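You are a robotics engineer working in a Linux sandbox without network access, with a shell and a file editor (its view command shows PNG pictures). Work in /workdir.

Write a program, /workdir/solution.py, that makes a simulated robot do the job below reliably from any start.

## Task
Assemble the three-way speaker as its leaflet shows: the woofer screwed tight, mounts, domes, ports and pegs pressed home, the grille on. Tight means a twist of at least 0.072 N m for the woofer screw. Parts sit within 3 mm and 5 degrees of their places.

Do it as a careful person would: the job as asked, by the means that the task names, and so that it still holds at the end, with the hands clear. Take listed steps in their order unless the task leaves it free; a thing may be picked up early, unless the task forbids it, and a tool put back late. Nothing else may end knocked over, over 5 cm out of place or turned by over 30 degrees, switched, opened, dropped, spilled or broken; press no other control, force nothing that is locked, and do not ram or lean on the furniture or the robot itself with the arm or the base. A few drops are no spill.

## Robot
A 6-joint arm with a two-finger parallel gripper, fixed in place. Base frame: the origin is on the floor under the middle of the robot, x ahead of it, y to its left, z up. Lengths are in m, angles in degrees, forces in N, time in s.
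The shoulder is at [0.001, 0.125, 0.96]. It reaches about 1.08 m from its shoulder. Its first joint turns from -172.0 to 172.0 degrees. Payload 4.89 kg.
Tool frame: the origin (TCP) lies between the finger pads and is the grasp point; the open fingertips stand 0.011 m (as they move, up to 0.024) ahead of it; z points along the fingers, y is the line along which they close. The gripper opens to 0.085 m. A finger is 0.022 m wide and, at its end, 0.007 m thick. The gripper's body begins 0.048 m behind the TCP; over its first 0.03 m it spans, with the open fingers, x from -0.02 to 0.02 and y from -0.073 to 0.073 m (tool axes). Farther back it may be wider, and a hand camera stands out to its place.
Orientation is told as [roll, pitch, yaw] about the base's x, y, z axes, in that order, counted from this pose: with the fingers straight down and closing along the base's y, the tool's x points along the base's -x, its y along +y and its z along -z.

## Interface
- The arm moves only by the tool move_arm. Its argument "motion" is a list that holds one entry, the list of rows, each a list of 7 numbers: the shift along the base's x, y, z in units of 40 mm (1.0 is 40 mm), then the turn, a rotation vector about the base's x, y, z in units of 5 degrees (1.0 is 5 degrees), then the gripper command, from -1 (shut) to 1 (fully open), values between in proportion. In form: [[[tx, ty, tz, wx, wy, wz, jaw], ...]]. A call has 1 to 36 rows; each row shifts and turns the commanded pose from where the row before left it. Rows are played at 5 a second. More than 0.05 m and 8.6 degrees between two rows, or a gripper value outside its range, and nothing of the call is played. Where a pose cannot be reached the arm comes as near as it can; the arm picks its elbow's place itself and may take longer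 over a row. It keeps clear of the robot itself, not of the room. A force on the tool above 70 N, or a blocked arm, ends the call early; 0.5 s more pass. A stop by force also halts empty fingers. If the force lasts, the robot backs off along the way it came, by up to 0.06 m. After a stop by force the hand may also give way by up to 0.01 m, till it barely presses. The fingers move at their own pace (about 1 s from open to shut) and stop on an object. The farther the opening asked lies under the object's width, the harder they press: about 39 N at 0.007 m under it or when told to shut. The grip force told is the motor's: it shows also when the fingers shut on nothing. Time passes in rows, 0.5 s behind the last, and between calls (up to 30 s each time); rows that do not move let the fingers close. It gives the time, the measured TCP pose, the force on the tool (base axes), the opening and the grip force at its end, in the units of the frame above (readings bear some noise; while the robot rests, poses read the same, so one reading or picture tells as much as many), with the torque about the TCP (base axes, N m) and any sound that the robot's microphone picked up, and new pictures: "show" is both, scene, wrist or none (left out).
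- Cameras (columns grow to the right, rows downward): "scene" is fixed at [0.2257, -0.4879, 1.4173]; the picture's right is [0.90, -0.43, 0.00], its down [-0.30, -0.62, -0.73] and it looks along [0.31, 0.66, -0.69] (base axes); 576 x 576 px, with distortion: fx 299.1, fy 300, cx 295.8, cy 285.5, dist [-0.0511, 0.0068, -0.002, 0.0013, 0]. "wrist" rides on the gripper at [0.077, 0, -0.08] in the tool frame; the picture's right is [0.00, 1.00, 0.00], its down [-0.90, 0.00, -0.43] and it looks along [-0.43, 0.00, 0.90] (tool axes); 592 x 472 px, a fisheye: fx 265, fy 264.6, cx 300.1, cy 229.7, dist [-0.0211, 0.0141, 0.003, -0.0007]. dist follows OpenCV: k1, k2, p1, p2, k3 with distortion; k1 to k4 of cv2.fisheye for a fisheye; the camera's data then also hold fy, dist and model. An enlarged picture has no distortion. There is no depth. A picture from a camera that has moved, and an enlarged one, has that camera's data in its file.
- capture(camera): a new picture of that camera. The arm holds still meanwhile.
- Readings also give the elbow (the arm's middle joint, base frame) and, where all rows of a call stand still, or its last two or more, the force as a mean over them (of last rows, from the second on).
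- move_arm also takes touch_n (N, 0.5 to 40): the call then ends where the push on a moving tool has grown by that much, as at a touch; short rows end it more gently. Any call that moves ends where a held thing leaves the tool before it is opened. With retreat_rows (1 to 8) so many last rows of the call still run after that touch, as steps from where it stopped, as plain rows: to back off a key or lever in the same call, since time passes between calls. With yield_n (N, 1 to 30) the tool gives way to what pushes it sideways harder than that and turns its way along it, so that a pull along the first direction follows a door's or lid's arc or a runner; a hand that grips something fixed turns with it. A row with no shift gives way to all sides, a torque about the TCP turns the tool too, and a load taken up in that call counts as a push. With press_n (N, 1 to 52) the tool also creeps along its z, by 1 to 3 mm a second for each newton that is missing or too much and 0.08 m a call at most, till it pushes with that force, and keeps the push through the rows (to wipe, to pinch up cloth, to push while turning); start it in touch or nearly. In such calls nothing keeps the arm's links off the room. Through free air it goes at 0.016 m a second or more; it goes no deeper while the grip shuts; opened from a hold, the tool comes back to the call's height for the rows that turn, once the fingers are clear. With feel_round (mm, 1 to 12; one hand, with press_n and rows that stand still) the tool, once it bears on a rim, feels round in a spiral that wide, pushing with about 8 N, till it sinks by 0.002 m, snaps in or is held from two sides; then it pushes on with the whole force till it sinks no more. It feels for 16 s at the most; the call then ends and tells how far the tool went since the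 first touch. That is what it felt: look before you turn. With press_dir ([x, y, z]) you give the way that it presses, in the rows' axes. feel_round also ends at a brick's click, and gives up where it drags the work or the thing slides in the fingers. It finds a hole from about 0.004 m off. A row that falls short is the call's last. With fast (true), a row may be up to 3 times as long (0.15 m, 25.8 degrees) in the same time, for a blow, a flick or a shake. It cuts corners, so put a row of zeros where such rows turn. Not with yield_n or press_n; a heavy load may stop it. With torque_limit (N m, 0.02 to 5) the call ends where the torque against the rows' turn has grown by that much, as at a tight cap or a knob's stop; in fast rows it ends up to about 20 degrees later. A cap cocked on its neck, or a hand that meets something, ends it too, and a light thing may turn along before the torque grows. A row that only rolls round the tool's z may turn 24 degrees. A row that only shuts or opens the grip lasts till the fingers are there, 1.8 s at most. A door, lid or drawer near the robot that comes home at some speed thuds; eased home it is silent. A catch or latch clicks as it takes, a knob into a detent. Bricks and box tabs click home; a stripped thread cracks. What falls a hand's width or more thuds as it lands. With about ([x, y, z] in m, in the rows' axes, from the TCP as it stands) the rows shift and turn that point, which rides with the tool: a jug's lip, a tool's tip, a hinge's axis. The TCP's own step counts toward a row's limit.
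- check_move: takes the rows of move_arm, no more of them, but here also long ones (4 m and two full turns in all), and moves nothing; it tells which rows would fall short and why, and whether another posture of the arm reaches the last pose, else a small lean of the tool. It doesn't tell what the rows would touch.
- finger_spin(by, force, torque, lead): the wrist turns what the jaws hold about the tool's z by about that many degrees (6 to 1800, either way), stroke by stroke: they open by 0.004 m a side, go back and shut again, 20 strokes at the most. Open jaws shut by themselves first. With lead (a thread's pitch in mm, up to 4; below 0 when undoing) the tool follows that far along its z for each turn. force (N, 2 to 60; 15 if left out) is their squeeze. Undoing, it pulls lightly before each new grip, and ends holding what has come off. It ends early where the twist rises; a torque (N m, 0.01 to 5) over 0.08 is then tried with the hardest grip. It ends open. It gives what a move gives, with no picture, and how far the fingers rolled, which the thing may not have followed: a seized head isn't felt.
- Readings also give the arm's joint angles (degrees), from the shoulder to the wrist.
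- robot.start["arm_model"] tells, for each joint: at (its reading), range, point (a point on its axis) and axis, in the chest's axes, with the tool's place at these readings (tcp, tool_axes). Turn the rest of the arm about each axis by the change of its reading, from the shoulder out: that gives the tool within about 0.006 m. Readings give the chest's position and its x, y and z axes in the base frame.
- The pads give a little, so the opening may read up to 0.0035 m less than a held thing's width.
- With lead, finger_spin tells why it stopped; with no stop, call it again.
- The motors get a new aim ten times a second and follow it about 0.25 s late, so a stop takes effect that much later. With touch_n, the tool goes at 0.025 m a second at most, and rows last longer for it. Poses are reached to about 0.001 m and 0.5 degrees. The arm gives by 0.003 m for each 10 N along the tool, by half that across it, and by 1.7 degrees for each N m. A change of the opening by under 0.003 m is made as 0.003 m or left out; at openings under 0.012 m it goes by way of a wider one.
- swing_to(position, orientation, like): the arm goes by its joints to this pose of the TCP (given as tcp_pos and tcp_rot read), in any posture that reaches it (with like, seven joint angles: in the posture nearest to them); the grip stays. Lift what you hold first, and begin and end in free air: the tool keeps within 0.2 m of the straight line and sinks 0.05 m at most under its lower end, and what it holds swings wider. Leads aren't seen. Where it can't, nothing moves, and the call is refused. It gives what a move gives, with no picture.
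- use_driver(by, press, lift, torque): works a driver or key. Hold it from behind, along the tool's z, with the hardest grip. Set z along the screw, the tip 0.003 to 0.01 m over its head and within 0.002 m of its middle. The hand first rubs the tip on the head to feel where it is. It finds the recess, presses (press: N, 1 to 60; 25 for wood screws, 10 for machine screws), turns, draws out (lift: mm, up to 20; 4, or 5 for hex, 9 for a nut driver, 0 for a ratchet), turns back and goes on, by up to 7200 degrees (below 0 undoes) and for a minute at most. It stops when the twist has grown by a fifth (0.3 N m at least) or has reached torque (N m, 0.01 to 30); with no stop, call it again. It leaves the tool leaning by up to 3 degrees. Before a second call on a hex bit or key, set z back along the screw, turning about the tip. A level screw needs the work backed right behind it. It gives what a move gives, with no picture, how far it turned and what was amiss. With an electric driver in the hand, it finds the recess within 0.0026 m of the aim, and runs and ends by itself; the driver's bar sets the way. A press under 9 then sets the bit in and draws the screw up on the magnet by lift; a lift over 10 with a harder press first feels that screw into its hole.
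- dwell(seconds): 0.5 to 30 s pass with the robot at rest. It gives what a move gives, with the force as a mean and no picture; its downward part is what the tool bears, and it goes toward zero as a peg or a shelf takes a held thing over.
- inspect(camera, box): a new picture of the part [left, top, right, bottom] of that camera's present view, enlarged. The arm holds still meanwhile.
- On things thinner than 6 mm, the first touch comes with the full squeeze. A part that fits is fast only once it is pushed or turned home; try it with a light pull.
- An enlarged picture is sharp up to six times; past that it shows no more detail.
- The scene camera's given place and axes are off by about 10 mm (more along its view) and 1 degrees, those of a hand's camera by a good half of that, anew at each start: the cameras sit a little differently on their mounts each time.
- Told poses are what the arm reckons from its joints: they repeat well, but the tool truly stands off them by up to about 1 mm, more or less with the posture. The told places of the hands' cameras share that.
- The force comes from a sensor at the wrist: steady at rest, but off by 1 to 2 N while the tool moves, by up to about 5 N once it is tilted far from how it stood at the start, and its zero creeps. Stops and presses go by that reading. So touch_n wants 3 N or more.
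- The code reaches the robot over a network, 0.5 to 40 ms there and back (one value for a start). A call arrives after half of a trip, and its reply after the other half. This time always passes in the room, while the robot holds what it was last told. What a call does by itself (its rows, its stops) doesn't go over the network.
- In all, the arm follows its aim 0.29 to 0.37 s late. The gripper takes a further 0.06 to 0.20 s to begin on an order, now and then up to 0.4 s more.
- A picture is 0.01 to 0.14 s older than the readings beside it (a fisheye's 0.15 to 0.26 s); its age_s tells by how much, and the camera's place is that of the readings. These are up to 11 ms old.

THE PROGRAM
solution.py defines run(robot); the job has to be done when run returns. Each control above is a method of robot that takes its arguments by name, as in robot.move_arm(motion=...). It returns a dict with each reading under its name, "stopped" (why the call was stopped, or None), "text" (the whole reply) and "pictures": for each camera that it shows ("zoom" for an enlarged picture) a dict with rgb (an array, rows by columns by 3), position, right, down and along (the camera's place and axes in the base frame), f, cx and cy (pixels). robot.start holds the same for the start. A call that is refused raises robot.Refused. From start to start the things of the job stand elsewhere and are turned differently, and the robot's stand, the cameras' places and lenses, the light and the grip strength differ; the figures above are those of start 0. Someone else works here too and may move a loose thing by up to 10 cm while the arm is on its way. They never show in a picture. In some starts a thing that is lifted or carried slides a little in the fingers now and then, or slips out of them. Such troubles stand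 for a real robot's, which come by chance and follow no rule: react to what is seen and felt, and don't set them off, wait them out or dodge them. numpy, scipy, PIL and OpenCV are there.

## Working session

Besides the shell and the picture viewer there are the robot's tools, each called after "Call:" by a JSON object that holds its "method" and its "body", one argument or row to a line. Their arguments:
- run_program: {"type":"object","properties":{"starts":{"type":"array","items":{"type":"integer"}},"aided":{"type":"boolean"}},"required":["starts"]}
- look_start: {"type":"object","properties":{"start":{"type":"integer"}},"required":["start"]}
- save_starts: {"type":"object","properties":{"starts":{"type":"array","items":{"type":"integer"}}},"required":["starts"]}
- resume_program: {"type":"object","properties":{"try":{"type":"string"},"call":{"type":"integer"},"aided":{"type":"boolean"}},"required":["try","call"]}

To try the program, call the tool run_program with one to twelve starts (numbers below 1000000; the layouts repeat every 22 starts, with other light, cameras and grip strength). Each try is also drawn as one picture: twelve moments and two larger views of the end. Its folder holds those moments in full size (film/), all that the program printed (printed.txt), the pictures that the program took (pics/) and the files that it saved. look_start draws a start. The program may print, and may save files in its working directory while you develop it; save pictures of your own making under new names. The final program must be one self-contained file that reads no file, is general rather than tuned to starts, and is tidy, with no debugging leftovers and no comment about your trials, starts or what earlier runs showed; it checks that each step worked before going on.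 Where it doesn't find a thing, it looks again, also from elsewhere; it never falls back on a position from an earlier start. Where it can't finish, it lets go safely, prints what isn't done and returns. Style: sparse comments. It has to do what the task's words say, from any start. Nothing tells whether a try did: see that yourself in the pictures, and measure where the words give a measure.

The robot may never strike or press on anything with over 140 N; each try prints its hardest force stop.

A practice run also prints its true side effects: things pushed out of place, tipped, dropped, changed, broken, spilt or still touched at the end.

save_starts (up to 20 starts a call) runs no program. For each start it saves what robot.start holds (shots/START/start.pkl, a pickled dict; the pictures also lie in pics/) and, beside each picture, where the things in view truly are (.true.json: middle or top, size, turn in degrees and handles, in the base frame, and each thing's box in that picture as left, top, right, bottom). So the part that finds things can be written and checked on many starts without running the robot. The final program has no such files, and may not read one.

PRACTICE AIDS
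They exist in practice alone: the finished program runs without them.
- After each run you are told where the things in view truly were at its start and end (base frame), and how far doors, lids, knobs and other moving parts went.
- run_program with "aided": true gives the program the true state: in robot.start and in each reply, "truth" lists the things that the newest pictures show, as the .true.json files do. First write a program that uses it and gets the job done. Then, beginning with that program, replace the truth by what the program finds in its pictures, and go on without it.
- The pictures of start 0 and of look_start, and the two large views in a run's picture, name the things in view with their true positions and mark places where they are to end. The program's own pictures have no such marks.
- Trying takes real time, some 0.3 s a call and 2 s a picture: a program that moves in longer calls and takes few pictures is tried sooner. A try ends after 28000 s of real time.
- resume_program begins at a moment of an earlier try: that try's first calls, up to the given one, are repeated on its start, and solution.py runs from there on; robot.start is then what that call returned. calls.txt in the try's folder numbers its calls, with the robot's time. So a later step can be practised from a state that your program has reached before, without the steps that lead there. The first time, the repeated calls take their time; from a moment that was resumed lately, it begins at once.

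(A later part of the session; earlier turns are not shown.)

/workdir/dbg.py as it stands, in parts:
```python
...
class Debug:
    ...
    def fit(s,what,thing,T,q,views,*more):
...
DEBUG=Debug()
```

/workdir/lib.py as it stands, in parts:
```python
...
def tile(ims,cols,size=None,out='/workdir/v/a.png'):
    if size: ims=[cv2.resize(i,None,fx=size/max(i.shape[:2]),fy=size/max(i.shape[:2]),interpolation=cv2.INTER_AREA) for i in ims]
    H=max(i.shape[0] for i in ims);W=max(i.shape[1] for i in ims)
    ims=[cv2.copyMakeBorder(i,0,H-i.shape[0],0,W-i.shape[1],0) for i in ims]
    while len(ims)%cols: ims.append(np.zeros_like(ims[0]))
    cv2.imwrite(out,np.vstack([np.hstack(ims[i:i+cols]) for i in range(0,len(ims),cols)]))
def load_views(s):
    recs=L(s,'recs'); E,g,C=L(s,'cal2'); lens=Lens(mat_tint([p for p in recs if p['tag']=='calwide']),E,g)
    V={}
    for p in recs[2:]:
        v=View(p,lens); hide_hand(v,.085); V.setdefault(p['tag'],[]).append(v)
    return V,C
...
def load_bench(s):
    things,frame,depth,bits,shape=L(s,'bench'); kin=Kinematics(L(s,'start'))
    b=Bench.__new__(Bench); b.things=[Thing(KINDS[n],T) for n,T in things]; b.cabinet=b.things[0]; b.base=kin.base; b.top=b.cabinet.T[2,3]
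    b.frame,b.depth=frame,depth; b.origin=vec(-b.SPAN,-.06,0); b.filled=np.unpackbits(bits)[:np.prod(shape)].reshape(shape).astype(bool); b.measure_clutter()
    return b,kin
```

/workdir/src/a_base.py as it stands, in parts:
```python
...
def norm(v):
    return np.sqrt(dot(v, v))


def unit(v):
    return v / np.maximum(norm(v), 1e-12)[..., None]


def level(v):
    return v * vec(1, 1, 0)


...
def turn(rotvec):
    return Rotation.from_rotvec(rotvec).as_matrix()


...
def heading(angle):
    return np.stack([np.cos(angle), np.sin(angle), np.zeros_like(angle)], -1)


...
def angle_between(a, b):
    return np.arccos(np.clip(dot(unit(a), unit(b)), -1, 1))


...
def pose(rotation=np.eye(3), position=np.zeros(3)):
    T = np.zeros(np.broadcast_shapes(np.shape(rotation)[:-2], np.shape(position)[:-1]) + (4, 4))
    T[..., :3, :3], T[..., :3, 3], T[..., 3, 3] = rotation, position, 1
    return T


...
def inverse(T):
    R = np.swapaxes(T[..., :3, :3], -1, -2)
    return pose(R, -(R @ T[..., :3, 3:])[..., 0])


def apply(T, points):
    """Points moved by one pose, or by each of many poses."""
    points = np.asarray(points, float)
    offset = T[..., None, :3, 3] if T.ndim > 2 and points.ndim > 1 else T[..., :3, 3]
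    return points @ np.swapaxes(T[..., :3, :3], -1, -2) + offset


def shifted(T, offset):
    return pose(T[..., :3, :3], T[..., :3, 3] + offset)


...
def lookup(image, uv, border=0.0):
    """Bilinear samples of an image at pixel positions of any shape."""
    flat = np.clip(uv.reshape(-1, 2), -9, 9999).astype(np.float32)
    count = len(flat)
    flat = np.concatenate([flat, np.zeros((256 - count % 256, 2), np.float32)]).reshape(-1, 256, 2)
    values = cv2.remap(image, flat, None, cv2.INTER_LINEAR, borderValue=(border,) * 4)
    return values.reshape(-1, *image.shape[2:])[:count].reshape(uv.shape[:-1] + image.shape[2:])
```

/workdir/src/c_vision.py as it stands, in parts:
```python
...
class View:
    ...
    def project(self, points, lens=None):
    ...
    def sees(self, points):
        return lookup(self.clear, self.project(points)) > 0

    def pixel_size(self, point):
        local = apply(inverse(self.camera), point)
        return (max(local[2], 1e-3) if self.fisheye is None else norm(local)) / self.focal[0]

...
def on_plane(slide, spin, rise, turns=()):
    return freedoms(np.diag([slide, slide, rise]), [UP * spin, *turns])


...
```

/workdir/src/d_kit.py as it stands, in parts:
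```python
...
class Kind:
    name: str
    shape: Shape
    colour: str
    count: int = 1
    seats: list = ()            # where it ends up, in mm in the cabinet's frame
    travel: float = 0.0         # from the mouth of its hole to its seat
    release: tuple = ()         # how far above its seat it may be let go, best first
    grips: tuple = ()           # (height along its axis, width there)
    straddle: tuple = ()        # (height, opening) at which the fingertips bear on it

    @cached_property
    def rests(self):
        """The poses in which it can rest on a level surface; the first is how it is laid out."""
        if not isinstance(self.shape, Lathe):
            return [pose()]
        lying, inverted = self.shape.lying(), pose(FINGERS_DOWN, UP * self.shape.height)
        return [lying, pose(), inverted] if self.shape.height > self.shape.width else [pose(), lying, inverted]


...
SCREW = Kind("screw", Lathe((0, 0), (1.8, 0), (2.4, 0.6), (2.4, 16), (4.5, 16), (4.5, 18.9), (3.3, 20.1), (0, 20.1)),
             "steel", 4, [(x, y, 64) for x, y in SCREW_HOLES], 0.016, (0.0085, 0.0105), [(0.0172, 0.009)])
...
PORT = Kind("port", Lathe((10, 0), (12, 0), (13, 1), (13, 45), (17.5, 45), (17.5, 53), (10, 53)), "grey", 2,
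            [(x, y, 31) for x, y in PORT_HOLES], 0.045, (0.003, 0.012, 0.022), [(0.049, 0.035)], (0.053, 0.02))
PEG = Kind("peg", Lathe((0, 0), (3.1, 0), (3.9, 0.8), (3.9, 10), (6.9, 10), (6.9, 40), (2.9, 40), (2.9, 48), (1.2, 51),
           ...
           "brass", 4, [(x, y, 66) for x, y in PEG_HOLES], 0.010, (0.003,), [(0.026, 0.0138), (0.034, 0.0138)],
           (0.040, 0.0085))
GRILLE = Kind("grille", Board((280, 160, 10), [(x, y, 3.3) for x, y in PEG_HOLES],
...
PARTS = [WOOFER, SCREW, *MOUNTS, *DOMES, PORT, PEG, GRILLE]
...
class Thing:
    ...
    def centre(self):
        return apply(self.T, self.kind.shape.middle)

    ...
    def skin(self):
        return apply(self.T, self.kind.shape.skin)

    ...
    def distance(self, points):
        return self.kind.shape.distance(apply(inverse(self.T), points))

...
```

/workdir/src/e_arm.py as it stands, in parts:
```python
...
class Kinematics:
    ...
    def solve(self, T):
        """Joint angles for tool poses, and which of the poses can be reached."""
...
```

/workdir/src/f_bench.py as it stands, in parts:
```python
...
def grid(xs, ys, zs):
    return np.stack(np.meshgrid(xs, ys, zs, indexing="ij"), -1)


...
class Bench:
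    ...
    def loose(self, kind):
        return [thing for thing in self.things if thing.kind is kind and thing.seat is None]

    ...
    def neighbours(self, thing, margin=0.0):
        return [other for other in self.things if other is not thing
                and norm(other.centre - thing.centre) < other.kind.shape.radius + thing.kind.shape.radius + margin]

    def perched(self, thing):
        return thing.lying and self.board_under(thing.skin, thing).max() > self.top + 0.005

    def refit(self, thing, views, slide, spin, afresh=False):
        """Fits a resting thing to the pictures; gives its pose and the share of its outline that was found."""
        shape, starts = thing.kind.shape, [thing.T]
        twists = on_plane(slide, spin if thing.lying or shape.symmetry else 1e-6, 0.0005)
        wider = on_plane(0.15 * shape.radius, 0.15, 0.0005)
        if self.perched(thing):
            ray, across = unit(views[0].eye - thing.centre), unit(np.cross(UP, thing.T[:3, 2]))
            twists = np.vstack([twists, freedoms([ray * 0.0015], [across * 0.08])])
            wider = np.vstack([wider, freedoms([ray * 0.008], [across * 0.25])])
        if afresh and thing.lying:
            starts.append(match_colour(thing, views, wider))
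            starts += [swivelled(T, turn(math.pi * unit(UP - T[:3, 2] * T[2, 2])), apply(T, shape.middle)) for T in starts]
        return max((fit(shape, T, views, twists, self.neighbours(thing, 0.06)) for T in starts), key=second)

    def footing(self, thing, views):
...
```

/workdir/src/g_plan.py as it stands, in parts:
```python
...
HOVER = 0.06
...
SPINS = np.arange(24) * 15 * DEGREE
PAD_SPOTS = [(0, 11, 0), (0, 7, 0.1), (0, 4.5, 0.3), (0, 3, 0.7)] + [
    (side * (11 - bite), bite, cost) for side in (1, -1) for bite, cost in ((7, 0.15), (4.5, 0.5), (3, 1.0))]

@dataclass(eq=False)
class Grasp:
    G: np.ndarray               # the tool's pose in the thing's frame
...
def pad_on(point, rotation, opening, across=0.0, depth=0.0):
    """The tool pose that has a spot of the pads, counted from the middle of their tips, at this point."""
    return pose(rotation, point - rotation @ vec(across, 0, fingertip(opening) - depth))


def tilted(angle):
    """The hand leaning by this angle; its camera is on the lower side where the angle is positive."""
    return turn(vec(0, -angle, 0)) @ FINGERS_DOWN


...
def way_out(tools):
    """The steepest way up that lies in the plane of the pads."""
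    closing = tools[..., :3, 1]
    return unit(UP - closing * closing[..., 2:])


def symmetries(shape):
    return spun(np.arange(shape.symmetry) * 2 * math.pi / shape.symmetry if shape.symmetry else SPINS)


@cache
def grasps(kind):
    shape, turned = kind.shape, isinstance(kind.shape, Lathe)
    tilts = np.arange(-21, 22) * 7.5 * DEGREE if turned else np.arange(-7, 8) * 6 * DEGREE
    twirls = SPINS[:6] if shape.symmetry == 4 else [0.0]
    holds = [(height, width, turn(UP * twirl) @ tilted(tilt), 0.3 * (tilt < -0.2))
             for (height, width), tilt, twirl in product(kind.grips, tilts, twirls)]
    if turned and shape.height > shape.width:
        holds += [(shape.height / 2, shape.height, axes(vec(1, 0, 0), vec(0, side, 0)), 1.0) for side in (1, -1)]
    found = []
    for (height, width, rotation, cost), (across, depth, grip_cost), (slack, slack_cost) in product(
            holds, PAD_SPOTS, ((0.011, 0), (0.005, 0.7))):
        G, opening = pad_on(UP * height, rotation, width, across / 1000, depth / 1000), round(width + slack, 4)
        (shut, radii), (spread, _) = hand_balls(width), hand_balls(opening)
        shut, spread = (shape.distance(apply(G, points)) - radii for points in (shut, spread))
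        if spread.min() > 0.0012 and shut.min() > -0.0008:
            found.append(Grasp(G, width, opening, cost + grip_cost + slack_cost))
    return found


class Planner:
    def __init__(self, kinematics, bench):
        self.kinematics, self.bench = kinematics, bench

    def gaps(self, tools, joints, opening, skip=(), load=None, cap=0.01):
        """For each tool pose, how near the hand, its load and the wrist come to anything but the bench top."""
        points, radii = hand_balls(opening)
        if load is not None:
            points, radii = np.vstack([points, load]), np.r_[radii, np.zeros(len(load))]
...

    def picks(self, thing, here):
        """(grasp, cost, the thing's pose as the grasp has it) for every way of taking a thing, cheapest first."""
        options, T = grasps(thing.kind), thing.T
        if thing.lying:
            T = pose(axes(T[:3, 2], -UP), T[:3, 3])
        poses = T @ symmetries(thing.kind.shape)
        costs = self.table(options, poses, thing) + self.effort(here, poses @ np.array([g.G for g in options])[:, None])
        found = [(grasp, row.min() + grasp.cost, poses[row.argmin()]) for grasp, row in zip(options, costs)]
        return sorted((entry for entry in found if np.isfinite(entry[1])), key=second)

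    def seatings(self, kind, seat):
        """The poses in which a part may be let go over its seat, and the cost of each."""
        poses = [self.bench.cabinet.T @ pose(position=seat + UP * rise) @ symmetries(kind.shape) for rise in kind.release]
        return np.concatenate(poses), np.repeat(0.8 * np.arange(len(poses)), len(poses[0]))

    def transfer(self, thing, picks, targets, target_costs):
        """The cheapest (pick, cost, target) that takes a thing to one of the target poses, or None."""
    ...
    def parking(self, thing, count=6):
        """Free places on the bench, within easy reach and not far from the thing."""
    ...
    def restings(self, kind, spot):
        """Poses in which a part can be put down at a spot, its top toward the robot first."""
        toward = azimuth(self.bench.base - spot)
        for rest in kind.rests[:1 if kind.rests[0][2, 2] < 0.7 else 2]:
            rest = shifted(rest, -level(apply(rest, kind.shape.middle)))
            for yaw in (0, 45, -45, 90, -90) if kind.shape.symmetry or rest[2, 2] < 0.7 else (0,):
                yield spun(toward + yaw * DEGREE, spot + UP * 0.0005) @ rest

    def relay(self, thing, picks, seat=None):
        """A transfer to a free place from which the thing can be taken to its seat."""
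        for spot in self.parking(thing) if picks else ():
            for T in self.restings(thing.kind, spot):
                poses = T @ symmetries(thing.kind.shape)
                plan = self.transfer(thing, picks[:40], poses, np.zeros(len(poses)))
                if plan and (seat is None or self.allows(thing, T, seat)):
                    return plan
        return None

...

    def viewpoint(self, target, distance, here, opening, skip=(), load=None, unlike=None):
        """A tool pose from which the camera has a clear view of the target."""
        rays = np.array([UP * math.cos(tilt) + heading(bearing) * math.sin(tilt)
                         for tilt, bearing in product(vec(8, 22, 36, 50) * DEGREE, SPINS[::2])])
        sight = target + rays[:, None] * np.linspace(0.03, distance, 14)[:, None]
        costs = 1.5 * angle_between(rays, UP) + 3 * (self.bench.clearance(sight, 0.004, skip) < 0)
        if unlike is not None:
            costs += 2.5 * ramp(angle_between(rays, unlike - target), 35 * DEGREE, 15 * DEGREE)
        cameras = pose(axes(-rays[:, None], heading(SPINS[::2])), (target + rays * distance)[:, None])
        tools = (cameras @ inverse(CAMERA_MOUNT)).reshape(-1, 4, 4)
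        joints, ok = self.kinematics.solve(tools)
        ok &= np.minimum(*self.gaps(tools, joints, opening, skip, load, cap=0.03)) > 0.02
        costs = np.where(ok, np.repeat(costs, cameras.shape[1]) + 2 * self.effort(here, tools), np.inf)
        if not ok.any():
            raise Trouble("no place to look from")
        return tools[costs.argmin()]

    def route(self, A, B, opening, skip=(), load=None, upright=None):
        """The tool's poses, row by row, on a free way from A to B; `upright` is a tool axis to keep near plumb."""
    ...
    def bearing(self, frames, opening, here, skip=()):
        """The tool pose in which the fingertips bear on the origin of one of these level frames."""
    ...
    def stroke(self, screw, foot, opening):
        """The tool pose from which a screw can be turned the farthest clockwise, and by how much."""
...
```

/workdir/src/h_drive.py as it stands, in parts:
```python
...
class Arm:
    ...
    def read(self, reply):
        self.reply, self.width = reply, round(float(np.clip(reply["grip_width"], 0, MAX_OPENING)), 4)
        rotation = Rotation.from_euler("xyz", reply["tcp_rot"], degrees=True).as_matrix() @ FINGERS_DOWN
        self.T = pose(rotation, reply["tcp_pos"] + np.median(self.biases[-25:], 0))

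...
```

```bash
cd /workdir; export OMP_NUM_THREADS=1 OPENBLAS_NUM_THREADS=1; (python3 t33.py 0 2 3 4 5 6 7 8 9 10 11 > o1 2>&1 &) ; python3 t33.py 12 13 14 15 16 17 18 19 20 21 > o2 2>&1; sleep 20; cat o1 o2 | cut -c1-130
```

```text
== 0: rows 919 cpu 12
   screw RELAY cost 2.19/2.66 grasp 1.00 w 9/20 lean 30>30 r 0.95>0.67 z 722.5
   screw  cost 1.71/4.00 grasp 1.00 w 9/20 lean 45>38 r 0.67>0.79 z 794.2
   screw RELAY cost 0.39/0.65 grasp 0.30 w 9/20 lean 0>0 r 0.79>0.86 z 722.5
   screw  cost 2.70/4.02 grasp 1.00 w 9/20 lean 60>23 r 0.86>0.86 z 792.2
   strokes 0/330 0/330 0/330 0/338
   press tweeter mount lean 22
   press tweeter dome lean 22
   press port lean 12
   press port lean 22
   press peg lean 32
   peg  cost 2.57/4.01 grasp 1.30 w 14/25 lean 43>68 r 0.80>1.01 z 788.7
   press peg lean 32
== 2: rows 850 cpu 9
   screw RELAY cost 0.77/0.94 grasp 0.60 w 9/20 lean 0>0 r 0.63>0.66 z 721.3
   screw RELAY cost 1.07/1.50 grasp 0.30 w 9/20 lean 0>0 r 0.92>0.86 z 721.3
   screw  cost 1.61/4.10 grasp 1.00 w 9/20 lean 45>38 r 0.86>0.65 z 793.0
   FAIL screw picks 0 at [0.792 0.128 0.722]
   strokes 0/338 0/338 0/330 0/338
   press peg lean 12
   peg RELAY cost 3.94/4.15 grasp 2.70 w 51/56 lean 0>0 r 0.41>0.56 z 725.9
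   FAIL peg picks 0 at [0.389 0.48  0.725]
   press peg lean 22
== 3: rows 969 cpu 11
   screw RELAY cost 0.42/0.76 grasp 0.30 w 9/20 lean 0>0 r 0.80>0.83 z 723.0
   screw RELAY cost 0.60/0.72 grasp 0.30 w 9/20 lean 0>0 r 0.72>0.90 z 723.0
   screw  cost 2.91/4.94 grasp 1.00 w 9/20 lean 60>23 r 0.90>0.91 z 794.7
   screw RELAY cost 2.11/2.54 grasp 1.30 w 9/20 lean 23>23 r 0.97>0.83 z 723.0
   strokes 0/338 0/338 0/300 0/308
   press peg lean 12
== 4: rows 859 cpu 9
   screw  cost 2.56/4.85 grasp 1.00 w 9/20 lean 45>38 r 0.68>0.88 z 794.8
   screw RELAY cost 0.46/0.69 grasp 0.30 w 9/20 lean 0>0 r 0.69>0.76 z 723.1
   screw  cost 2.88/4.09 grasp 1.00 w 9/20 lean 67>15 r 0.76>0.95 z 792.8
   screw RELAY cost 1.08/1.21 grasp 1.00 w 9/20 lean 0>0 r 0.81>0.76 z 723.1
   strokes 0/338 0/330 19/112 8/150
   press peg lean 22
== 5: rows 706 cpu 8
   screw RELAY cost 1.61/1.78 grasp 1.30 w 9/20 lean 7>7 r 0.93>0.64 z 722.3
   FAIL screw picks 0 at [0.615 0.274 0.723]
   FAIL screw picks 0 at [0.932 0.365 0.723]
   strokes 0/338 0/330 0/338 0/330
== 6: rows 920 cpu 10
   screw  cost 2.08/4.48 grasp 1.30 w 9/20 lean 45>38 r 0.65>0.78 z 794.1
   screw RELAY cost 0.43/0.84 grasp 0.30 w 9/20 lean 0>0 r 0.69>0.62 z 722.4
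   strokes 0/338 0/338 0/330 0/338
   press peg lean 12
   peg RELAY cost 1.76/2.12 grasp 0.30 w 14/25 lean 0>0 r 0.88>0.67 z 727.0
== 7: rows 1031 cpu 10
   screw RELAY cost 0.42/0.72 grasp 0.30 w 9/20 lean 0>0 r 0.74>0.77 z 722.2
   screw  cost 1.65/4.41 grasp 1.00 w 9/20 lean 45>38 r 0.77>0.78 z 793.9
   screw RELAY cost 2.17/2.36 grasp 1.30 w 9/20 lean 22>22 r 0.57>0.67 z 722.2
   screw  cost 2.61/4.09 grasp 1.00 w 9/20 lean 52>30 r 0.67>0.77 z 791.9
   screw RELAY cost 1.57/1.89 grasp 1.00 w 9/20 lean 7>7 r 0.87>0.88 z 722.2
   screw  cost 2.36/4.72 grasp 1.30 w 9/20 lean 45>38 r 0.88>0.70 z 793.9
   screw RELAY cost 1.56/1.60 grasp 1.30 w 9/20 lean 0>0 r 0.91>0.88 z 722.2
   screw  cost 2.16/4.47 grasp 1.30 w 9/20 lean 45>38 r 0.88>0.71 z 793.9
   strokes 0/338 0/330 0/330 0/330
   peg RELAY cost 0.65/0.96 grasp 0.50 w 14/25 lean 0>0 r 0.60>0.59 z 726.8
   peg RELAY cost 1.92/2.17 grasp 1.00 w 14/25 lean 0>0 r 0.59>0.68 z 726.8
== 8: rows 805 cpu 9
   screw  cost 2.52/4.80 grasp 1.00 w 9/20 lean 45>38 r 0.54>0.75 z 795.0
   FAIL screw picks 0 at [1.013 0.36  0.724]
   strokes 0/338 0/330 0/330 0/330
   port  cost 1.59/4.50 grasp 0.50 w 35/46 lean 22>68 r 0.69>0.78 z 773.5
   press peg lean 12
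   peg RELAY cost 0.74/1.15 grasp 0.30 w 14/25 lean 0>0 r 0.86>0.65 z 727.9
== 9: rows 938 cpu 7
   screw  cost 2.00/4.33 grasp 1.00 w 9/20 lean 45>38 r 0.71>0.80 z 793.4
   screw RELAY cost 0.44/0.71 grasp 0.30 w 9/20 lean 0>0 r 0.81>0.62 z 721.7
   screw RELAY cost 0.73/0.96 grasp 0.60 w 9/20 lean 0>0 r 0.83>0.69 z 721.7
   screw  cost 3.65/6.00 grasp 2.00 w 9/14 lean 45>37 r 0.69>0.74 z 793.4
   strokes 0/330 0/338 0/338 0/338
   port  cost 2.23/5.13 grasp 1.00 w 35/46 lean 17>68 r 0.63>0.76 z 771.9
   peg RELAY cost 0.86/1.38 grasp 0.50 w 14/25 lean 1>7 r 0.86>0.63 z 726.3
== 10: rows 919 cpu 9
   screw RELAY cost 1.14/1.23 grasp 0.50 w 9/20 lean 0>0 r 0.71>0.61 z 722.3
   screw  cost 2.57/5.26 grasp 1.70 w 9/14 lean 52>30 r 0.61>0.88 z 794.0
   screw RELAY cost 1.18/1.47 grasp 0.70 w 9/20 lean 8>8 r 0.72>0.61 z 722.3
   screw RELAY cost 0.89/1.29 grasp 0.30 w 9/20 lean 0>0 r 0.80>0.61 z 722.3
   screw RELAY cost 0.57/0.62 grasp 0.30 w 9/20 lean 0>0 r 0.73>0.61 z 722.3
   strokes 0/338 0/338 0/330 0/338
   press port lean 12
   press peg lean 12
   peg RELAY cost 2.28/2.39 grasp 1.30 w 14/25 lean 0>0 r 0.63>0.66 z 726.9
== 11: rows 877 cpu 11
   screw RELAY cost 1.38/1.47 grasp 0.50 w 9/20 lean 0>0 r 0.80>0.77 z 721.5
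   NOROUTE screw carry
   screw  cost 1.64/4.39 grasp 1.00 w 9/20 lean 45>38 r 0.77>0.75 z 793.2
   screw RELAY cost 0.87/2.04 grasp 0.50 w 9/20 lean 8>8 r 0.67>0.77 z 721.5
   NOROUTE screw empty
   NOROUTE screw carry
   screw  cost 1.67/4.03 grasp 1.00 w 9/20 lean 45>37 r 0.77>0.74 z 793.2
   NOROUTE screw empty
   screw RELAY cost 0.40/0.56 grasp 0.30 w 9/20 lean 0>0 r 0.73>0.79 z 721.5
   screw  cost 2.04/4.39 grasp 1.00 w 9/20 lean 45>38 r 0.79>0.67 z 793.2
   screw RELAY cost 0.82/0.97 grasp 0.70 w 9/20 lean 0>0 r 0.57>0.79 z 721.5
   screw  cost 2.04/4.56 grasp 1.00 w 9/20 lean 45>38 r 0.79>0.67 z 793.2
   strokes 0/338 0/338 0/330 0/338
   peg RELAY cost 2.26/2.74 grasp 1.20 w 14/19 lean 0>0 r 0.86>0.55 z 726.1
== 12: rows 863 cpu 11
   screw RELAY cost 0.40/0.77 grasp 0.30 w 9/20 lean 0>0 r 0.76>0.59 z 722.7
   strokes 0/338 0/330 0/338 0/338
   peg RELAY cost 1.29/1.60 grasp 0.30 w 14/25 lean 1>0 r 0.85>0.65 z 727.3
   press peg lean 22
== 13: rows 681 cpu 10
   screw  cost 3.09/5.47 grasp 1.00 w 9/20 lean 45>37 r 0.71>0.75 z 792.6
   FAIL screw picks 0 at [0.782 0.251 0.722]
   FAIL screw picks 0 at [0.785 0.455 0.721]
   strokes 0/338 0/330 0/338 0/330
== 14: rows 816 cpu 8
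   screw RELAY cost 1.51/1.71 grasp 1.00 w 9/20 lean 0>0 r 0.71>0.68 z 722.1
   screw  cost 2.54/4.92 grasp 1.00 w 9/20 lean 45>38 r 0.68>0.69 z 793.9
   screw RELAY cost 1.11/1.45 grasp 0.70 w 9/20 lean 0>0 r 0.89>0.69 z 722.1
   strokes 0/338 0/330 0/338 0/330
   peg RELAY cost 1.92/2.27 grasp 0.50 w 14/25 lean 0>0 r 0.44>0.58 z 726.8
   FAIL peg picks 0 at [0.607 0.396 0.725]
   FAIL peg picks 0 at [0.519 0.381 0.725]
== 15: rows 967 cpu 11
   screw RELAY cost 0.47/0.87 grasp 0.30 w 9/20 lean 0>0 r 0.80>0.85 z 721.8
   screw RELAY cost 0.67/0.87 grasp 0.30 w 9/20 lean 0>0 r 0.58>0.62 z 721.8
   screw  cost 1.66/4.02 grasp 1.00 w 9/20 lean 45>37 r 0.62>0.67 z 793.5
   screw RELAY cost 0.96/1.26 grasp 0.70 w 9/20 lean 0>0 r 0.77>0.81 z 721.8
   strokes 0/338 0/330 0/338 0/330
   peg RELAY cost 1.00/1.46 grasp 0.50 w 14/25 lean 7>7 r 0.84>0.57 z 726.4
   peg RELAY cost 3.51/3.73 grasp 2.00 w 51/62 lean 30>0 r 0.75>0.56 z 726.4
== 16: rows 924 cpu 9
   screw RELAY cost 0.61/1.19 grasp 0.50 w 9/20 lean 0>0 r 0.70>0.72 z 722.9
   screw  cost 3.45/5.27 grasp 1.70 w 9/14 lean 52>30 r 0.72>0.75 z 792.6
   screw RELAY cost 1.33/1.65 grasp 1.00 w 9/20 lean 0>0 r 0.66>0.70 z 722.9
   screw RELAY cost 3.25/3.60 grasp 1.70 w 9/14 lean 30>30 r 0.61>0.65 z 722.9
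   FAIL screw picks 0 at [ 0.337 -0.857  0.724]
   strokes 0/330 0/338 0/338 0/338
   port  cost 3.72/5.62 grasp 1.70 w 35/40 lean 22>68 r 0.61>0.68 z 754.1
   peg RELAY cost 3.53/3.80 grasp 2.00 w 51/62 lean 30>0 r 0.84>0.75 z 727.5
== 17: rows 957 cpu 9
   screw  cost 1.96/4.32 grasp 1.30 w 9/20 lean 45>38 r 0.56>0.78 z 794.0
   screw RELAY cost 0.92/1.24 grasp 0.70 w 9/20 lean 0>0 r 0.65>0.69 z 722.3
   screw  cost 2.56/5.37 grasp 1.70 w 9/14 lean 52>30 r 0.69>0.85 z 794.0
   screw RELAY cost 1.23/1.31 grasp 1.00 w 9/20 lean 0>0 r 0.84>0.67 z 722.3
   strokes 0/338 0/330 0/338 0/330
   port  cost 1.37/4.35 grasp 0.30 w 35/46 lean 22>68 r 0.87>0.81 z 772.5
   peg RELAY cost 1.64/2.05 grasp 1.50 w 51/62 lean 0>0 r 0.84>0.65 z 726.9
== 18: rows 1066 cpu 9
   screw RELAY cost 0.53/0.59 grasp 0.30 w 9/20 lean 0>0 r 0.68>0.71 z 722.0
   screw RELAY cost 0.91/1.17 grasp 0.50 w 9/20 lean 8>8 r 0.90>0.69 z 722.0
   screw RELAY cost 2.36/2.76 grasp 1.00 w 9/20 lean 15>15 r 0.83>0.69 z 722.0
   screw RELAY cost 0.45/0.75 grasp 0.30 w 9/20 lean 0>0 r 0.87>0.67 z 722.0
   screw  cost 2.23/4.78 grasp 1.00 w 9/20 lean 45>38 r 0.67>0.76 z 793.7
   strokes 0/338 0/338 0/330 0/338
   press peg lean 12
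   peg RELAY cost 1.94/2.17 grasp 1.00 w 14/25 lean 15>15 r 0.85>0.67 z 726.6
   peg RELAY cost 0.62/0.95 grasp 0.30 w 14/25 lean 0>0 r 0.87>0.68 z 726.6
== 19: rows 926 cpu 10
   screw RELAY cost 0.73/0.99 grasp 0.60 w 9/20 lean 0>0 r 0.57>0.62 z 721.6
   screw RELAY cost 0.75/0.91 grasp 0.50 w 9/20 lean 0>0 r 0.86>0.62 z 721.6
   strokes 0/338 0/338 0/330 0/330
   port  cost 1.61/4.13 grasp 0.50 w 35/46 lean 22>68 r 0.89>0.79 z 761.8
   port RELAY cost 0.22/0.54 grasp 0.00 w 35/46 lean 13>13 r 0.81>0.59 z 732.1
   NOROUTE peg carry
   peg RELAY cost 0.90/1.21 grasp 0.70 w 14/25 lean 0>0 r 0.79>0.61 z 726.2
== 20: rows 731 cpu 8
   screw RELAY cost 0.75/1.44 grasp 0.50 w 9/20 lean 0>0 r 0.80>0.69 z 722.5
   NOROUTE screw carry
   screw  cost 1.65/4.07 grasp 1.00 w 9/20 lean 45>38 r 0.69>0.74 z 794.2
   NOROUTE screw empty
   screw RELAY cost 2.04/2.27 grasp 1.00 w 9/20 lean 7>7 r 0.79>0.69 z 722.5
   screw  cost 1.85/4.18 grasp 1.00 w 9/20 lean 45>38 r 0.69>0.67 z 794.2
   FAIL screw picks 0 at [ 0.667 -0.628  0.724]
   strokes 0/338 0/338 0/338 0/338
   peg  cost 3.15/4.02 grasp 1.30 w 14/25 lean 43>53 r 0.84>0.78 z 788.7
   FAIL peg picks 0 at [ 0.921 -0.034  0.724]
== 21: rows 766 cpu 8
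   screw  cost 1.88/4.22 grasp 1.00 w 9/20 lean 45>38 r 0.63>0.79 z 794.8
   screw RELAY cost 1.96/2.04 grasp 1.30 w 9/20 lean 7>7 r 0.58>0.74 z 723.1
   FAIL screw picks 0 at [0.695 0.134 0.724]
   FAIL screw picks 0 at [ 0.879 -0.254  0.723]
   strokes 0/330 0/338 0/338 0/330
   peg  cost 2.45/4.54 grasp 1.00 w 14/25 lean 30>60 r 0.65>0.71 z 789.3
   peg RELAY cost 2.70/2.88 grasp 1.50 w 51/62 lean 0>0 r 0.89>0.61 z 727.7
```

```bash
cd /workdir; cat > t35.py <<'EOF'
import lib
from lib import *
cases=[(1,.978,.187),(2,.792,.128),(2,.389,.48),(5,.615,.274),(5,.932,.365),(8,1.013,.36),(13,.782,.251),(13,.785,.455),(14,.607,.396),(14,.519,.381),(16,.337,-.857),(20,.667,-.628),(20,.921,-.034),(21,.695,.134),(21,.879,-.254)]
ims=[]
for s,x,y in cases:
    b,kin=load_bench(s); V,C=load_views(s)
    t=min(b.things,key=lambda t:norm(t.centre[:2]-(x,y)))
    views=[v for k in V for v in V[k] if v.sees(t.centre[None])[0]]
    v=min(views,key=lambda v:v.pixel_size(t.centre)*(1+2*angle_between(v.eye-t.centre,UP))*(1+3*(v.sees(t.centre+.07*heading(np.arange(8.))).mean()<.9)))
    sp=np.linspace(-.1,.1,400)
    P=grid(t.centre[0]-sp,t.centre[1]-sp,[b.top+.003])[:,:,0]
    im=lookup(v.rgb[...,::-1].copy(),v.project(P)).copy()
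    for o in b.things:
        if norm(o.centre-t.centre)<.3:
            for p in o.skin[::3]:
                u=(t.centre-p)[:2]/.2*400+200
                if 0<u[0]<400 and 0<u[1]<400: im[int(u[0]),int(u[1])]=(255,0,255) if o is t else (255,255,0)
    cv2.putText(im,f'{s} {t.kind.name} dz {(t.T[2,3]-b.top-t.kind.rests[0][2,3])*1000:.1f} r {norm(level(t.centre-b.base)):.2f}',(4,18),0,.55,(0,0,255),2)
    ims.append(im)
tile(ims,4)
EOF
python3 t35.py
```

```text
(no output)
```

View /workdir/v/a.png

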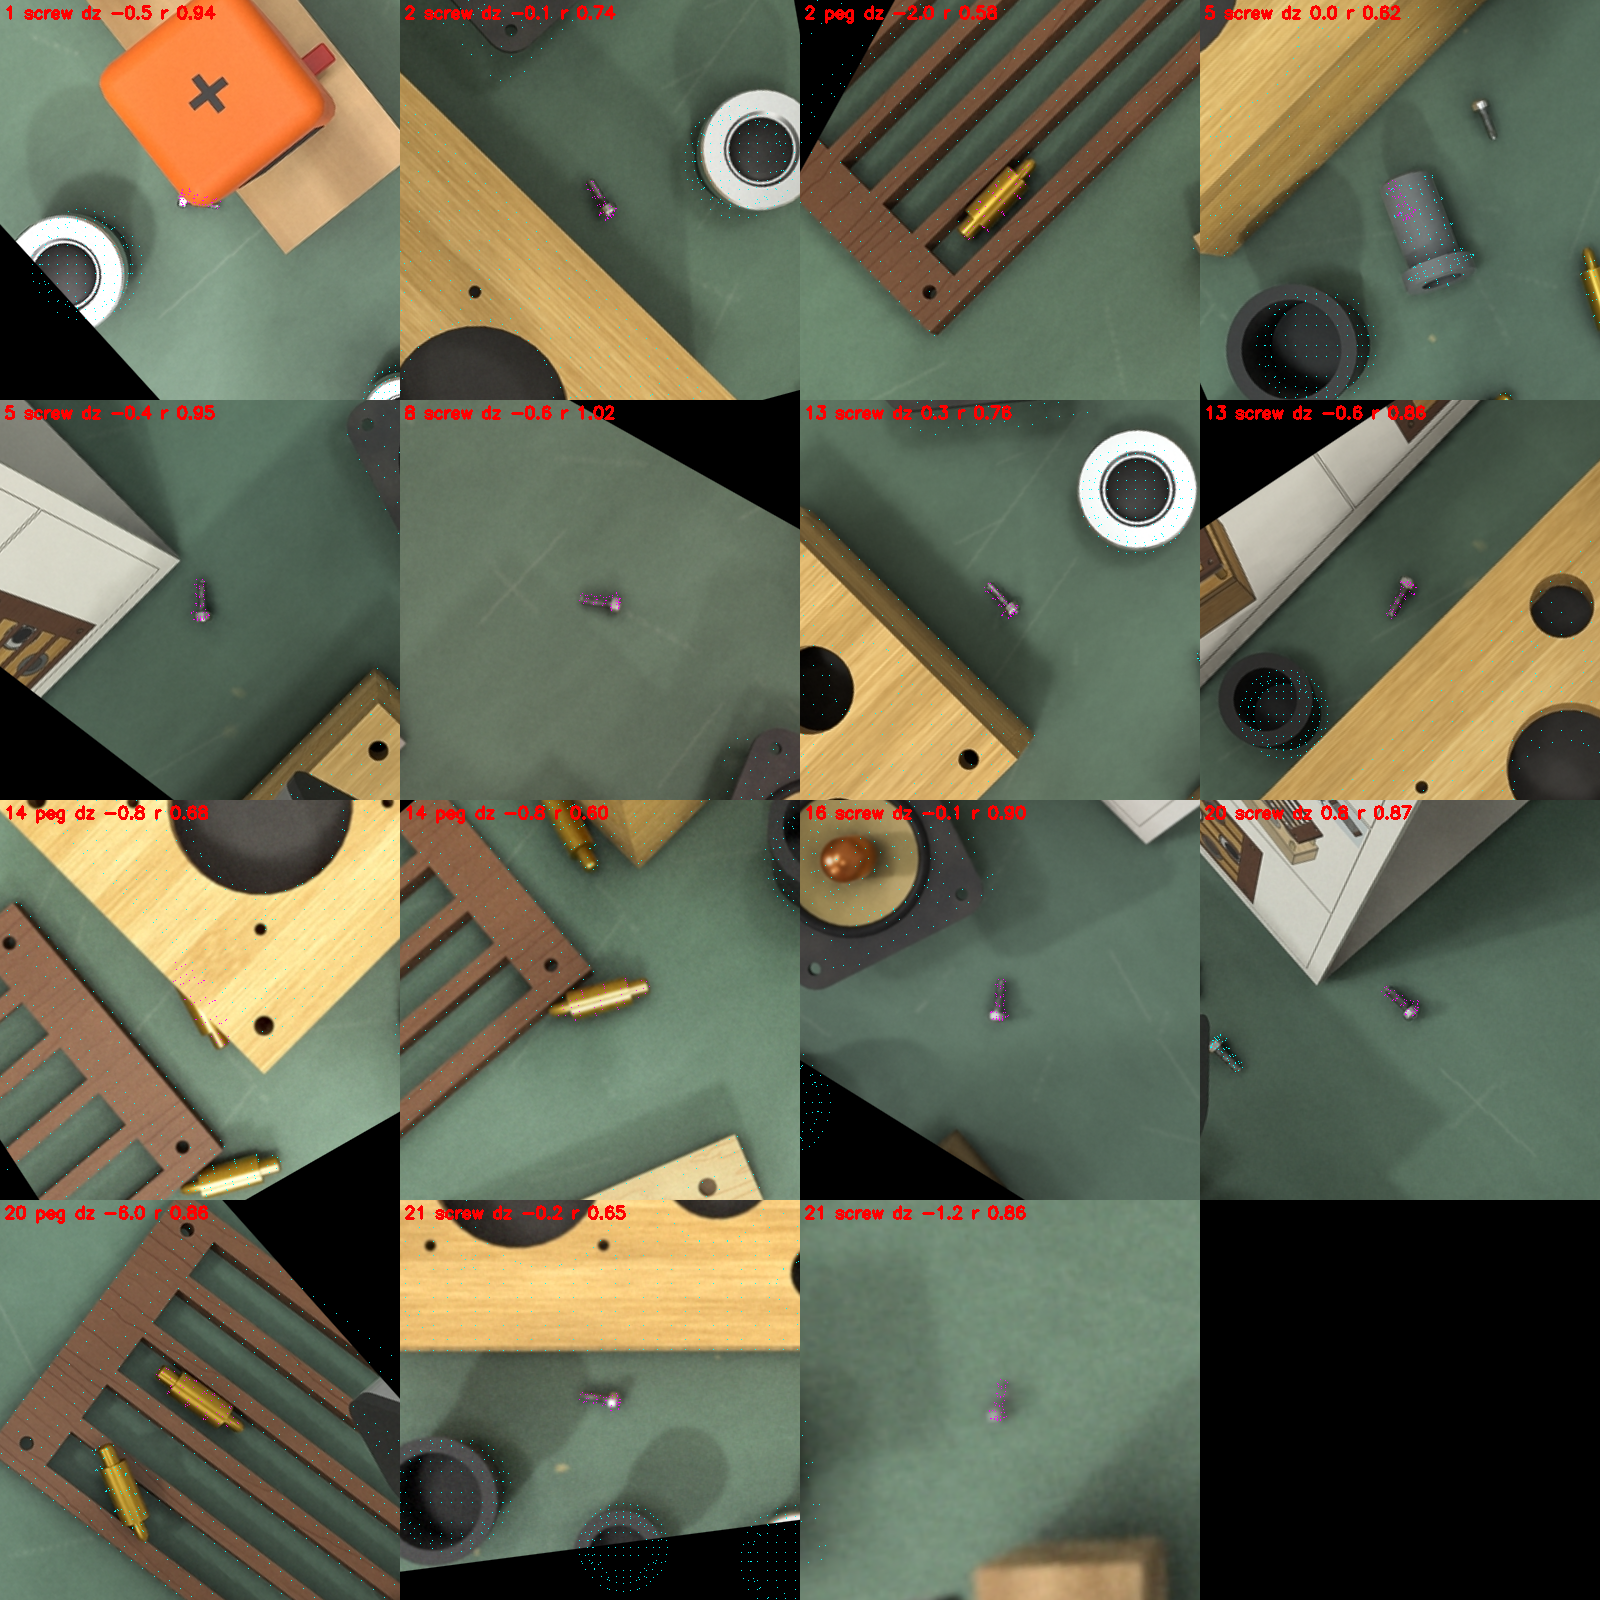

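```bash
cd /workdir; python3 - <<'EOF'
import re
def sub(f,a,b,n=1):
    t=open(f).read(); assert t.count(a)>=1,(f,a); open(f,'w').write(t.replace(a,b) if n==0 else t.replace(a,b,n))
f='src/f_bench.py'
sub(f,'''        twists = on_plane(slide, spin if thing.lying or shape.symmetry else 1e-6, 0.0005)
        wider = on_plane(0.15 * shape.radius, 0.15, 0.0005)
        if self.perched(thing):
            ray, across = unit(views[0].eye - thing.centre), unit(np.cross(UP, thing.T[:3, 2]))
            twists''','''        twists = on_plane(slide, spin if thing.lying or shape.symmetry else 1e-6, 1e-6)
        wider = on_plane(0.15 * shape.radius, 0.15, 1e-6)
        ray, across = unit(views[0].eye - thing.centre), unit(np.cross(UP, thing.T[:3, 2]))
        if self.perched(thing):
            twists''')
sub(f,'''        return max((fit(shape, T, views, twists, self.neighbours(thing, 0.06)) for T in starts), key=second)
''','''        T, quality = max((fit(shape, T, views, twists, self.neighbours(thing, 0.06)) for T in starts), key=second)
        sunk = max(self.top - apply(T, shape.skin)[:, 2].min(), 0)
        return shifted(T, ray * sunk / max(ray[2], 0.5)), quality
''')
f='src/g_plan.py'
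t=open(f).read()
a=t.index('PAD_SPOTS ='); b=t.index('@dataclass(eq=False)\nclass Grasp')
t=t[:a]+'''# Spots on the pads, in mm from their side and from their tip, and the cost of so small a bite.
BITES = {11: 0, 7: 0.08, 4.5: 0.25, 3.7: 0.4, 3: 0.55, 2.4: 0.9}
USUAL_SPOTS = [(11, bite) for bite in (11, 7, 4.5, 3.7, 3)] + [(bite, bite) for bite in (7, 4.5, 3)]
ALL_SPOTS = list(product((11, 7, 4.5, 3, 2.4), (7, 4.5, 3.7, 3, 2.4)))


'''+t[b:]
a=t.index('@cache\ndef grasps'); b=t.index('class Planner')
t=t[:a]+'''@cache
def grasps(kind, awkward=False):
    """Grasps that suit the fitting of a part, or awkward ones that will do to fetch it out of a corner."""
    shape, turned = kind.shape, isinstance(kind.shape, Lathe)
    tilts = np.arange(-21, 22) * 7.5 * DEGREE if turned else np.arange(-7, 8) * 6 * DEGREE
    twirls = SPINS[:6] if shape.symmetry == 4 else [0.0]
    grips = [*kind.grips, *kind.spare_grips] if awkward else kind.grips
    holds = [(UP * height, width, turn(UP * twirl) @ tilted(tilt), 0.3 * (tilt < -0.2))
             for (height, width), tilt, twirl in product(grips, tilts, twirls)]
    if awkward and turned and shape.height > shape.width:
        lying = kind.rests[0][:3, :3]
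        length = round(np.ptp(shape.skin @ lying[0]), 4)
        holds += [(shape.middle, length, lying.T @ turn(UP * side * math.pi / 2) @ tilted(tilt), 0.4)
                  for side, tilt in product((1, -1), tilts[14:-14])]
    spots = {(side * (11 - edge), depth, BITES[edge] + BITES[depth])
             for (edge, depth), side in product(ALL_SPOTS if awkward else USUAL_SPOTS, (1, -1))}
    found = []
    for (point, width, rotation, cost), (slack, slack_cost) in product(holds, ((0.011, 0), (0.005, 0.7))):
        opening = round(width + slack, 4)
        Gs = np.array([pad_on(point, rotation, width, across / 1000, depth / 1000) for across, depth, _ in spots])
        shut, spread = ((shape.distance(apply(Gs, points)) - radii).min(1)
                        for points, radii in map(hand_balls, (width, opening)))
        found += [Grasp(G, width, opening, cost + slack_cost + spot[2])
                  for G, spot, free in zip(Gs, spots, (spread > 0.0012) & (shut > -0.0008)) if free]
    return found


'''+t[b:]
t=t.replace('''    def picks(self, thing, here):
        """(grasp, cost, the thing's pose as the grasp has it) for every way of taking a thing, cheapest first."""
        options, T = grasps(thing.kind), thing.T
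''','''    def picks(self, thing, here, awkward=False):
        """(grasp, cost, the thing's pose as the grasp has it) for every way of taking a thing, cheapest first."""
        options, T = grasps(thing.kind, awkward), thing.T
''')
a=t.index('    def relay('); b=t.index('    def viewpoint(')
t=t[:a]+'''    def direct(self, thing, seat, here):
        return self.transfer(thing, self.picks(thing, here), *self.seatings(thing.kind, seat))

    def relay(self, thing, picks, seat=None):
        """A transfer to a free place; with a seat, its cost includes that of going on from there to the seat."""
        plans, before = [], thing.T
        for spot in self.parking(thing) if picks else ():
            for T in self.restings(thing.kind, spot):
                poses = T @ symmetries(thing.kind.shape)
                plan = self.transfer(thing, picks[:40], poses, np.zeros(len(poses)))
                if plan and seat is None:
                    return plan
                if plan:
                    thing.T = T
                    onward, thing.T = self.direct(thing, seat, plan[2] @ plan[0][0].G), before
                    plans += [(plan[0], 0.5 * plan[1] + onward[1], plan[2])] if onward else []
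            if len(plans) > 3:
                break
        return min(plans, key=second, default=None)

    def course(self, thing, seat, here, patience):
        """The next transfer for a thing and whether it leads to the seat; a relay has to save more than `patience`."""
        plan = self.direct(thing, seat, here)
        if plan and plan[1] < 2.5 + patience:
            return plan, True
        picks = self.picks(thing, here)
        if not picks or picks[0][1] > 1.5:
            picks = self.picks(thing, here, awkward=True)
        relay = self.relay(thing, picks, seat)
        return (plan, True) if plan and (not relay or plan[1] < relay[1] + patience) else (relay, False)

'''+t[b:]
open(f,'w').write(t)
f='src/d_kit.py'
sub(f,'''    straddle: tuple = ()        # (height, opening) at which the fingertips bear on it
''','''    straddle: tuple = ()        # (height, opening) at which the fingertips bear on it
    spare_grips: tuple = ()     # these serve only to move it
''')
sub(f,'[(0.049, 0.035)], (0.053, 0.02))','[(0.049, 0.035)], (0.053, 0.02),\n            [(0.012, 0.026), (0.028, 0.026)])')
sub(f,'(0.040, 0.0085))','(0.040, 0.0085), [(0.017, 0.0138)])')
EOF
cat > t33.py <<'EOF'
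import lib
from lib import *
DEBUG.g=vars(lib)
verbose='-v' in sys.argv
for s in [int(a) for a in sys.argv[1:] if a!='-v']:
    b,kin=load_bench(s); P=Planner(kin,b); t0=time.time(); out=[]; rows=0
    for t in b.things:
        if t.kind in PARTS:
            if not b.perched(t): t.T[2,3]=b.top+min(t.kind.rests,key=lambda r:abs(r[2,2]-t.T[2,2]))[2,3]
            else: t.T[2,3]+=max(b.top-t.skin[:,2].min(),0)
    here=pose(FINGERS_DOWN,b.cabinet.centre-.15*unit(level(b.cabinet.centre))+UP*.25)
    def go(B,opening,thing=None,G=None):
        global here,rows
        load=None if thing is None else apply(inverse(G),thing.kind.shape.skin[::len(thing.kind.shape.skin)//300+1])
        args=(here,B,opening,[thing] if thing else (),load,G[2,:3] if thing and thing.kind.shape.symmetry else None)
        try: rows+=len(P.route(*args))
        except Trouble:
            out.append(f'NOROUTE {kind.name} {"carry" if thing else "empty"} {kin.solve(here)[0]/DEGREE//1} {kin.solve(B)[0]/DEGREE//1} ends {P.gaps(np.array([here,B]),kin.solve(np.array([here,B]))[0],*args[2:5],cap=.035)}')
        here=B
    for kind in PARTS:
        seated=[]
        for seat in np.array(kind.seats)/1000:
            for rep in range(3):
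                opts=[]
                for t in b.loose(kind):
                    plan=P.direct(t,seat,here)
                    opts.append(((plan[1] if plan else 20 if P.picks(t,here) else 40)-200*(t.centre[2]-b.top),t))
                if rep==0: _,t0_=min(opts,key=lambda e:e[0])
                t=t0_
                plan,direct=P.course(t,seat,here,0.6 if rep==0 else 9)
                if not plan: out.append(f'FAIL {kind.name} picks {len(P.picks(t,here,True))} at {t.centre.round(3)}'); t.T=b.cabinet.T@pose(position=seat); break
                if verbose or (plan[1]>4.8 if direct else plan[0][1]>2.5): out.append(f'{kind.name} {"" if direct else "RELAY"} '+DEBUG.plan(plan))
                (g,_,start),_,end=plan; t.T=start
                go(shifted(start@g.G,HOVER*way_out(start@g.G)),g.opening)
                go(shifted(end@g.G,UP*((b.cabinet.T[2,3]+seat[2]+kind.travel-end[2,3]+.018) if direct else .03)),g.width,t,g.G)
                t.T=end
                if direct: break
            t.seat=seat; t.T=b.cabinet.T@pose(position=seat+UP*(.0045 if kind is SCREW else 0)); seated.append(t)
            here=shifted(here,UP*.02)
            if kind.straddle:
                try:
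                    T=P.bearing(t.T@pose(position=UP*kind.straddle[0])@symmetries(kind.shape),kind.straddle[1],here,[t]); go(shifted(T,UP*.025),kind.straddle[1])
                    lean=angle_between(T[:3,2],-UP)/DEGREE
                    if lean>25: out.append(f'press {kind.name} lean {lean:.0f}')
                except Trouble: out.append(f'FAIL press {kind.name}')
        if kind is SCREW:
            w=[]
            for t in seated:
                try:
                    T,sweep=P.stroke(t,apply(b.cabinet.T,t.seat+UP*.016),.016); go(shifted(T,UP*.025),.016); w.append(f'{angle_between(T[:3,2],-UP)/DEGREE:.0f}/{sweep/DEGREE:.0f}')
                except Trouble: w.append('FAIL')
            if any(x[0]!='0' for x in w): out.append('strokes '+' '.join(w))
    print(f'== {s}: rows {rows} cpu {time.time()-t0:.0f}',*out,sep='\n   ',flush=True)
EOF
export OMP_NUM_THREADS=1 OPENBLAS_NUM_THREADS=1; (python3 t33.py 1 2 5 8 11 13  > o1 2>&1 &) ; python3 t33.py 14 16 19 20 21 > o2 2>&1; sleep 30; cat o1 o2 | cut -c1-230
```

```text
== 1: rows 839 cpu 28
   FAIL screw picks 0 at [0.978 0.187 0.724]
== 2: rows 838 cpu 34
   FAIL peg picks 0 at [0.389 0.48  0.726]
   FAIL peg picks 0 at [0.394 0.244 0.725]
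== 5: rows 852 cpu 20
   screw RELAY cost 2.95/4.53 grasp 1.68 w 9/14 lean 22>22 r 0.95>0.63 z 722.3
   FAIL screw picks 0 at [0.615 0.274 0.723]
== 8: rows 892 cpu 36
   screw RELAY cost 2.86/4.71 grasp 1.85 w 20/31 lean 37>8 r 1.02>0.54 z 723.3
== 11: rows 950 cpu 31
== 13: rows 796 cpu 38
   FAIL screw picks 0 at [0.785 0.455 0.722]
== 14: rows 828 cpu 25
   FAIL peg picks 0 at [0.607 0.396 0.726]
== 16: rows 946 cpu 39
   screw RELAY cost 3.57/4.87 grasp 1.80 w 9/14 lean 30>30 r 0.61>0.66 z 722.9
   FAIL peg picks 0 at [ 0.837 -0.363  0.727]
== 19: rows 920 cpu 42
== 20: rows 862 cpu 47
   screw RELAY cost 3.88/7.12 grasp 1.85 w 20/31 lean 52>23 r 0.87>0.69 z 722.5
   NOROUTE screw carry [-62.  57.  84. 190.  65. 158.] [-56.  43.  89. 133. 112. -92.] ends (array([ 0.0108, -0.0004]), array([0.0597, 0.0306]))
   NOROUTE screw empty [-56.  43.  89. 133. 112. -92.] [-68.  41. 119. 204.  79. 168.] ends (array([-0.0004,  0.0268]), array([0.0307, 0.061 ]))
   FAIL peg picks 0 at [ 0.921 -0.034  0.729]
== 21: rows 900 cpu 28
   screw RELAY cost 2.79/5.91 grasp 1.85 w 20/31 lean 45>15 r 0.87>0.76 z 723.1
   FAIL peg picks 0 at [0.91  0.216 0.727]
```

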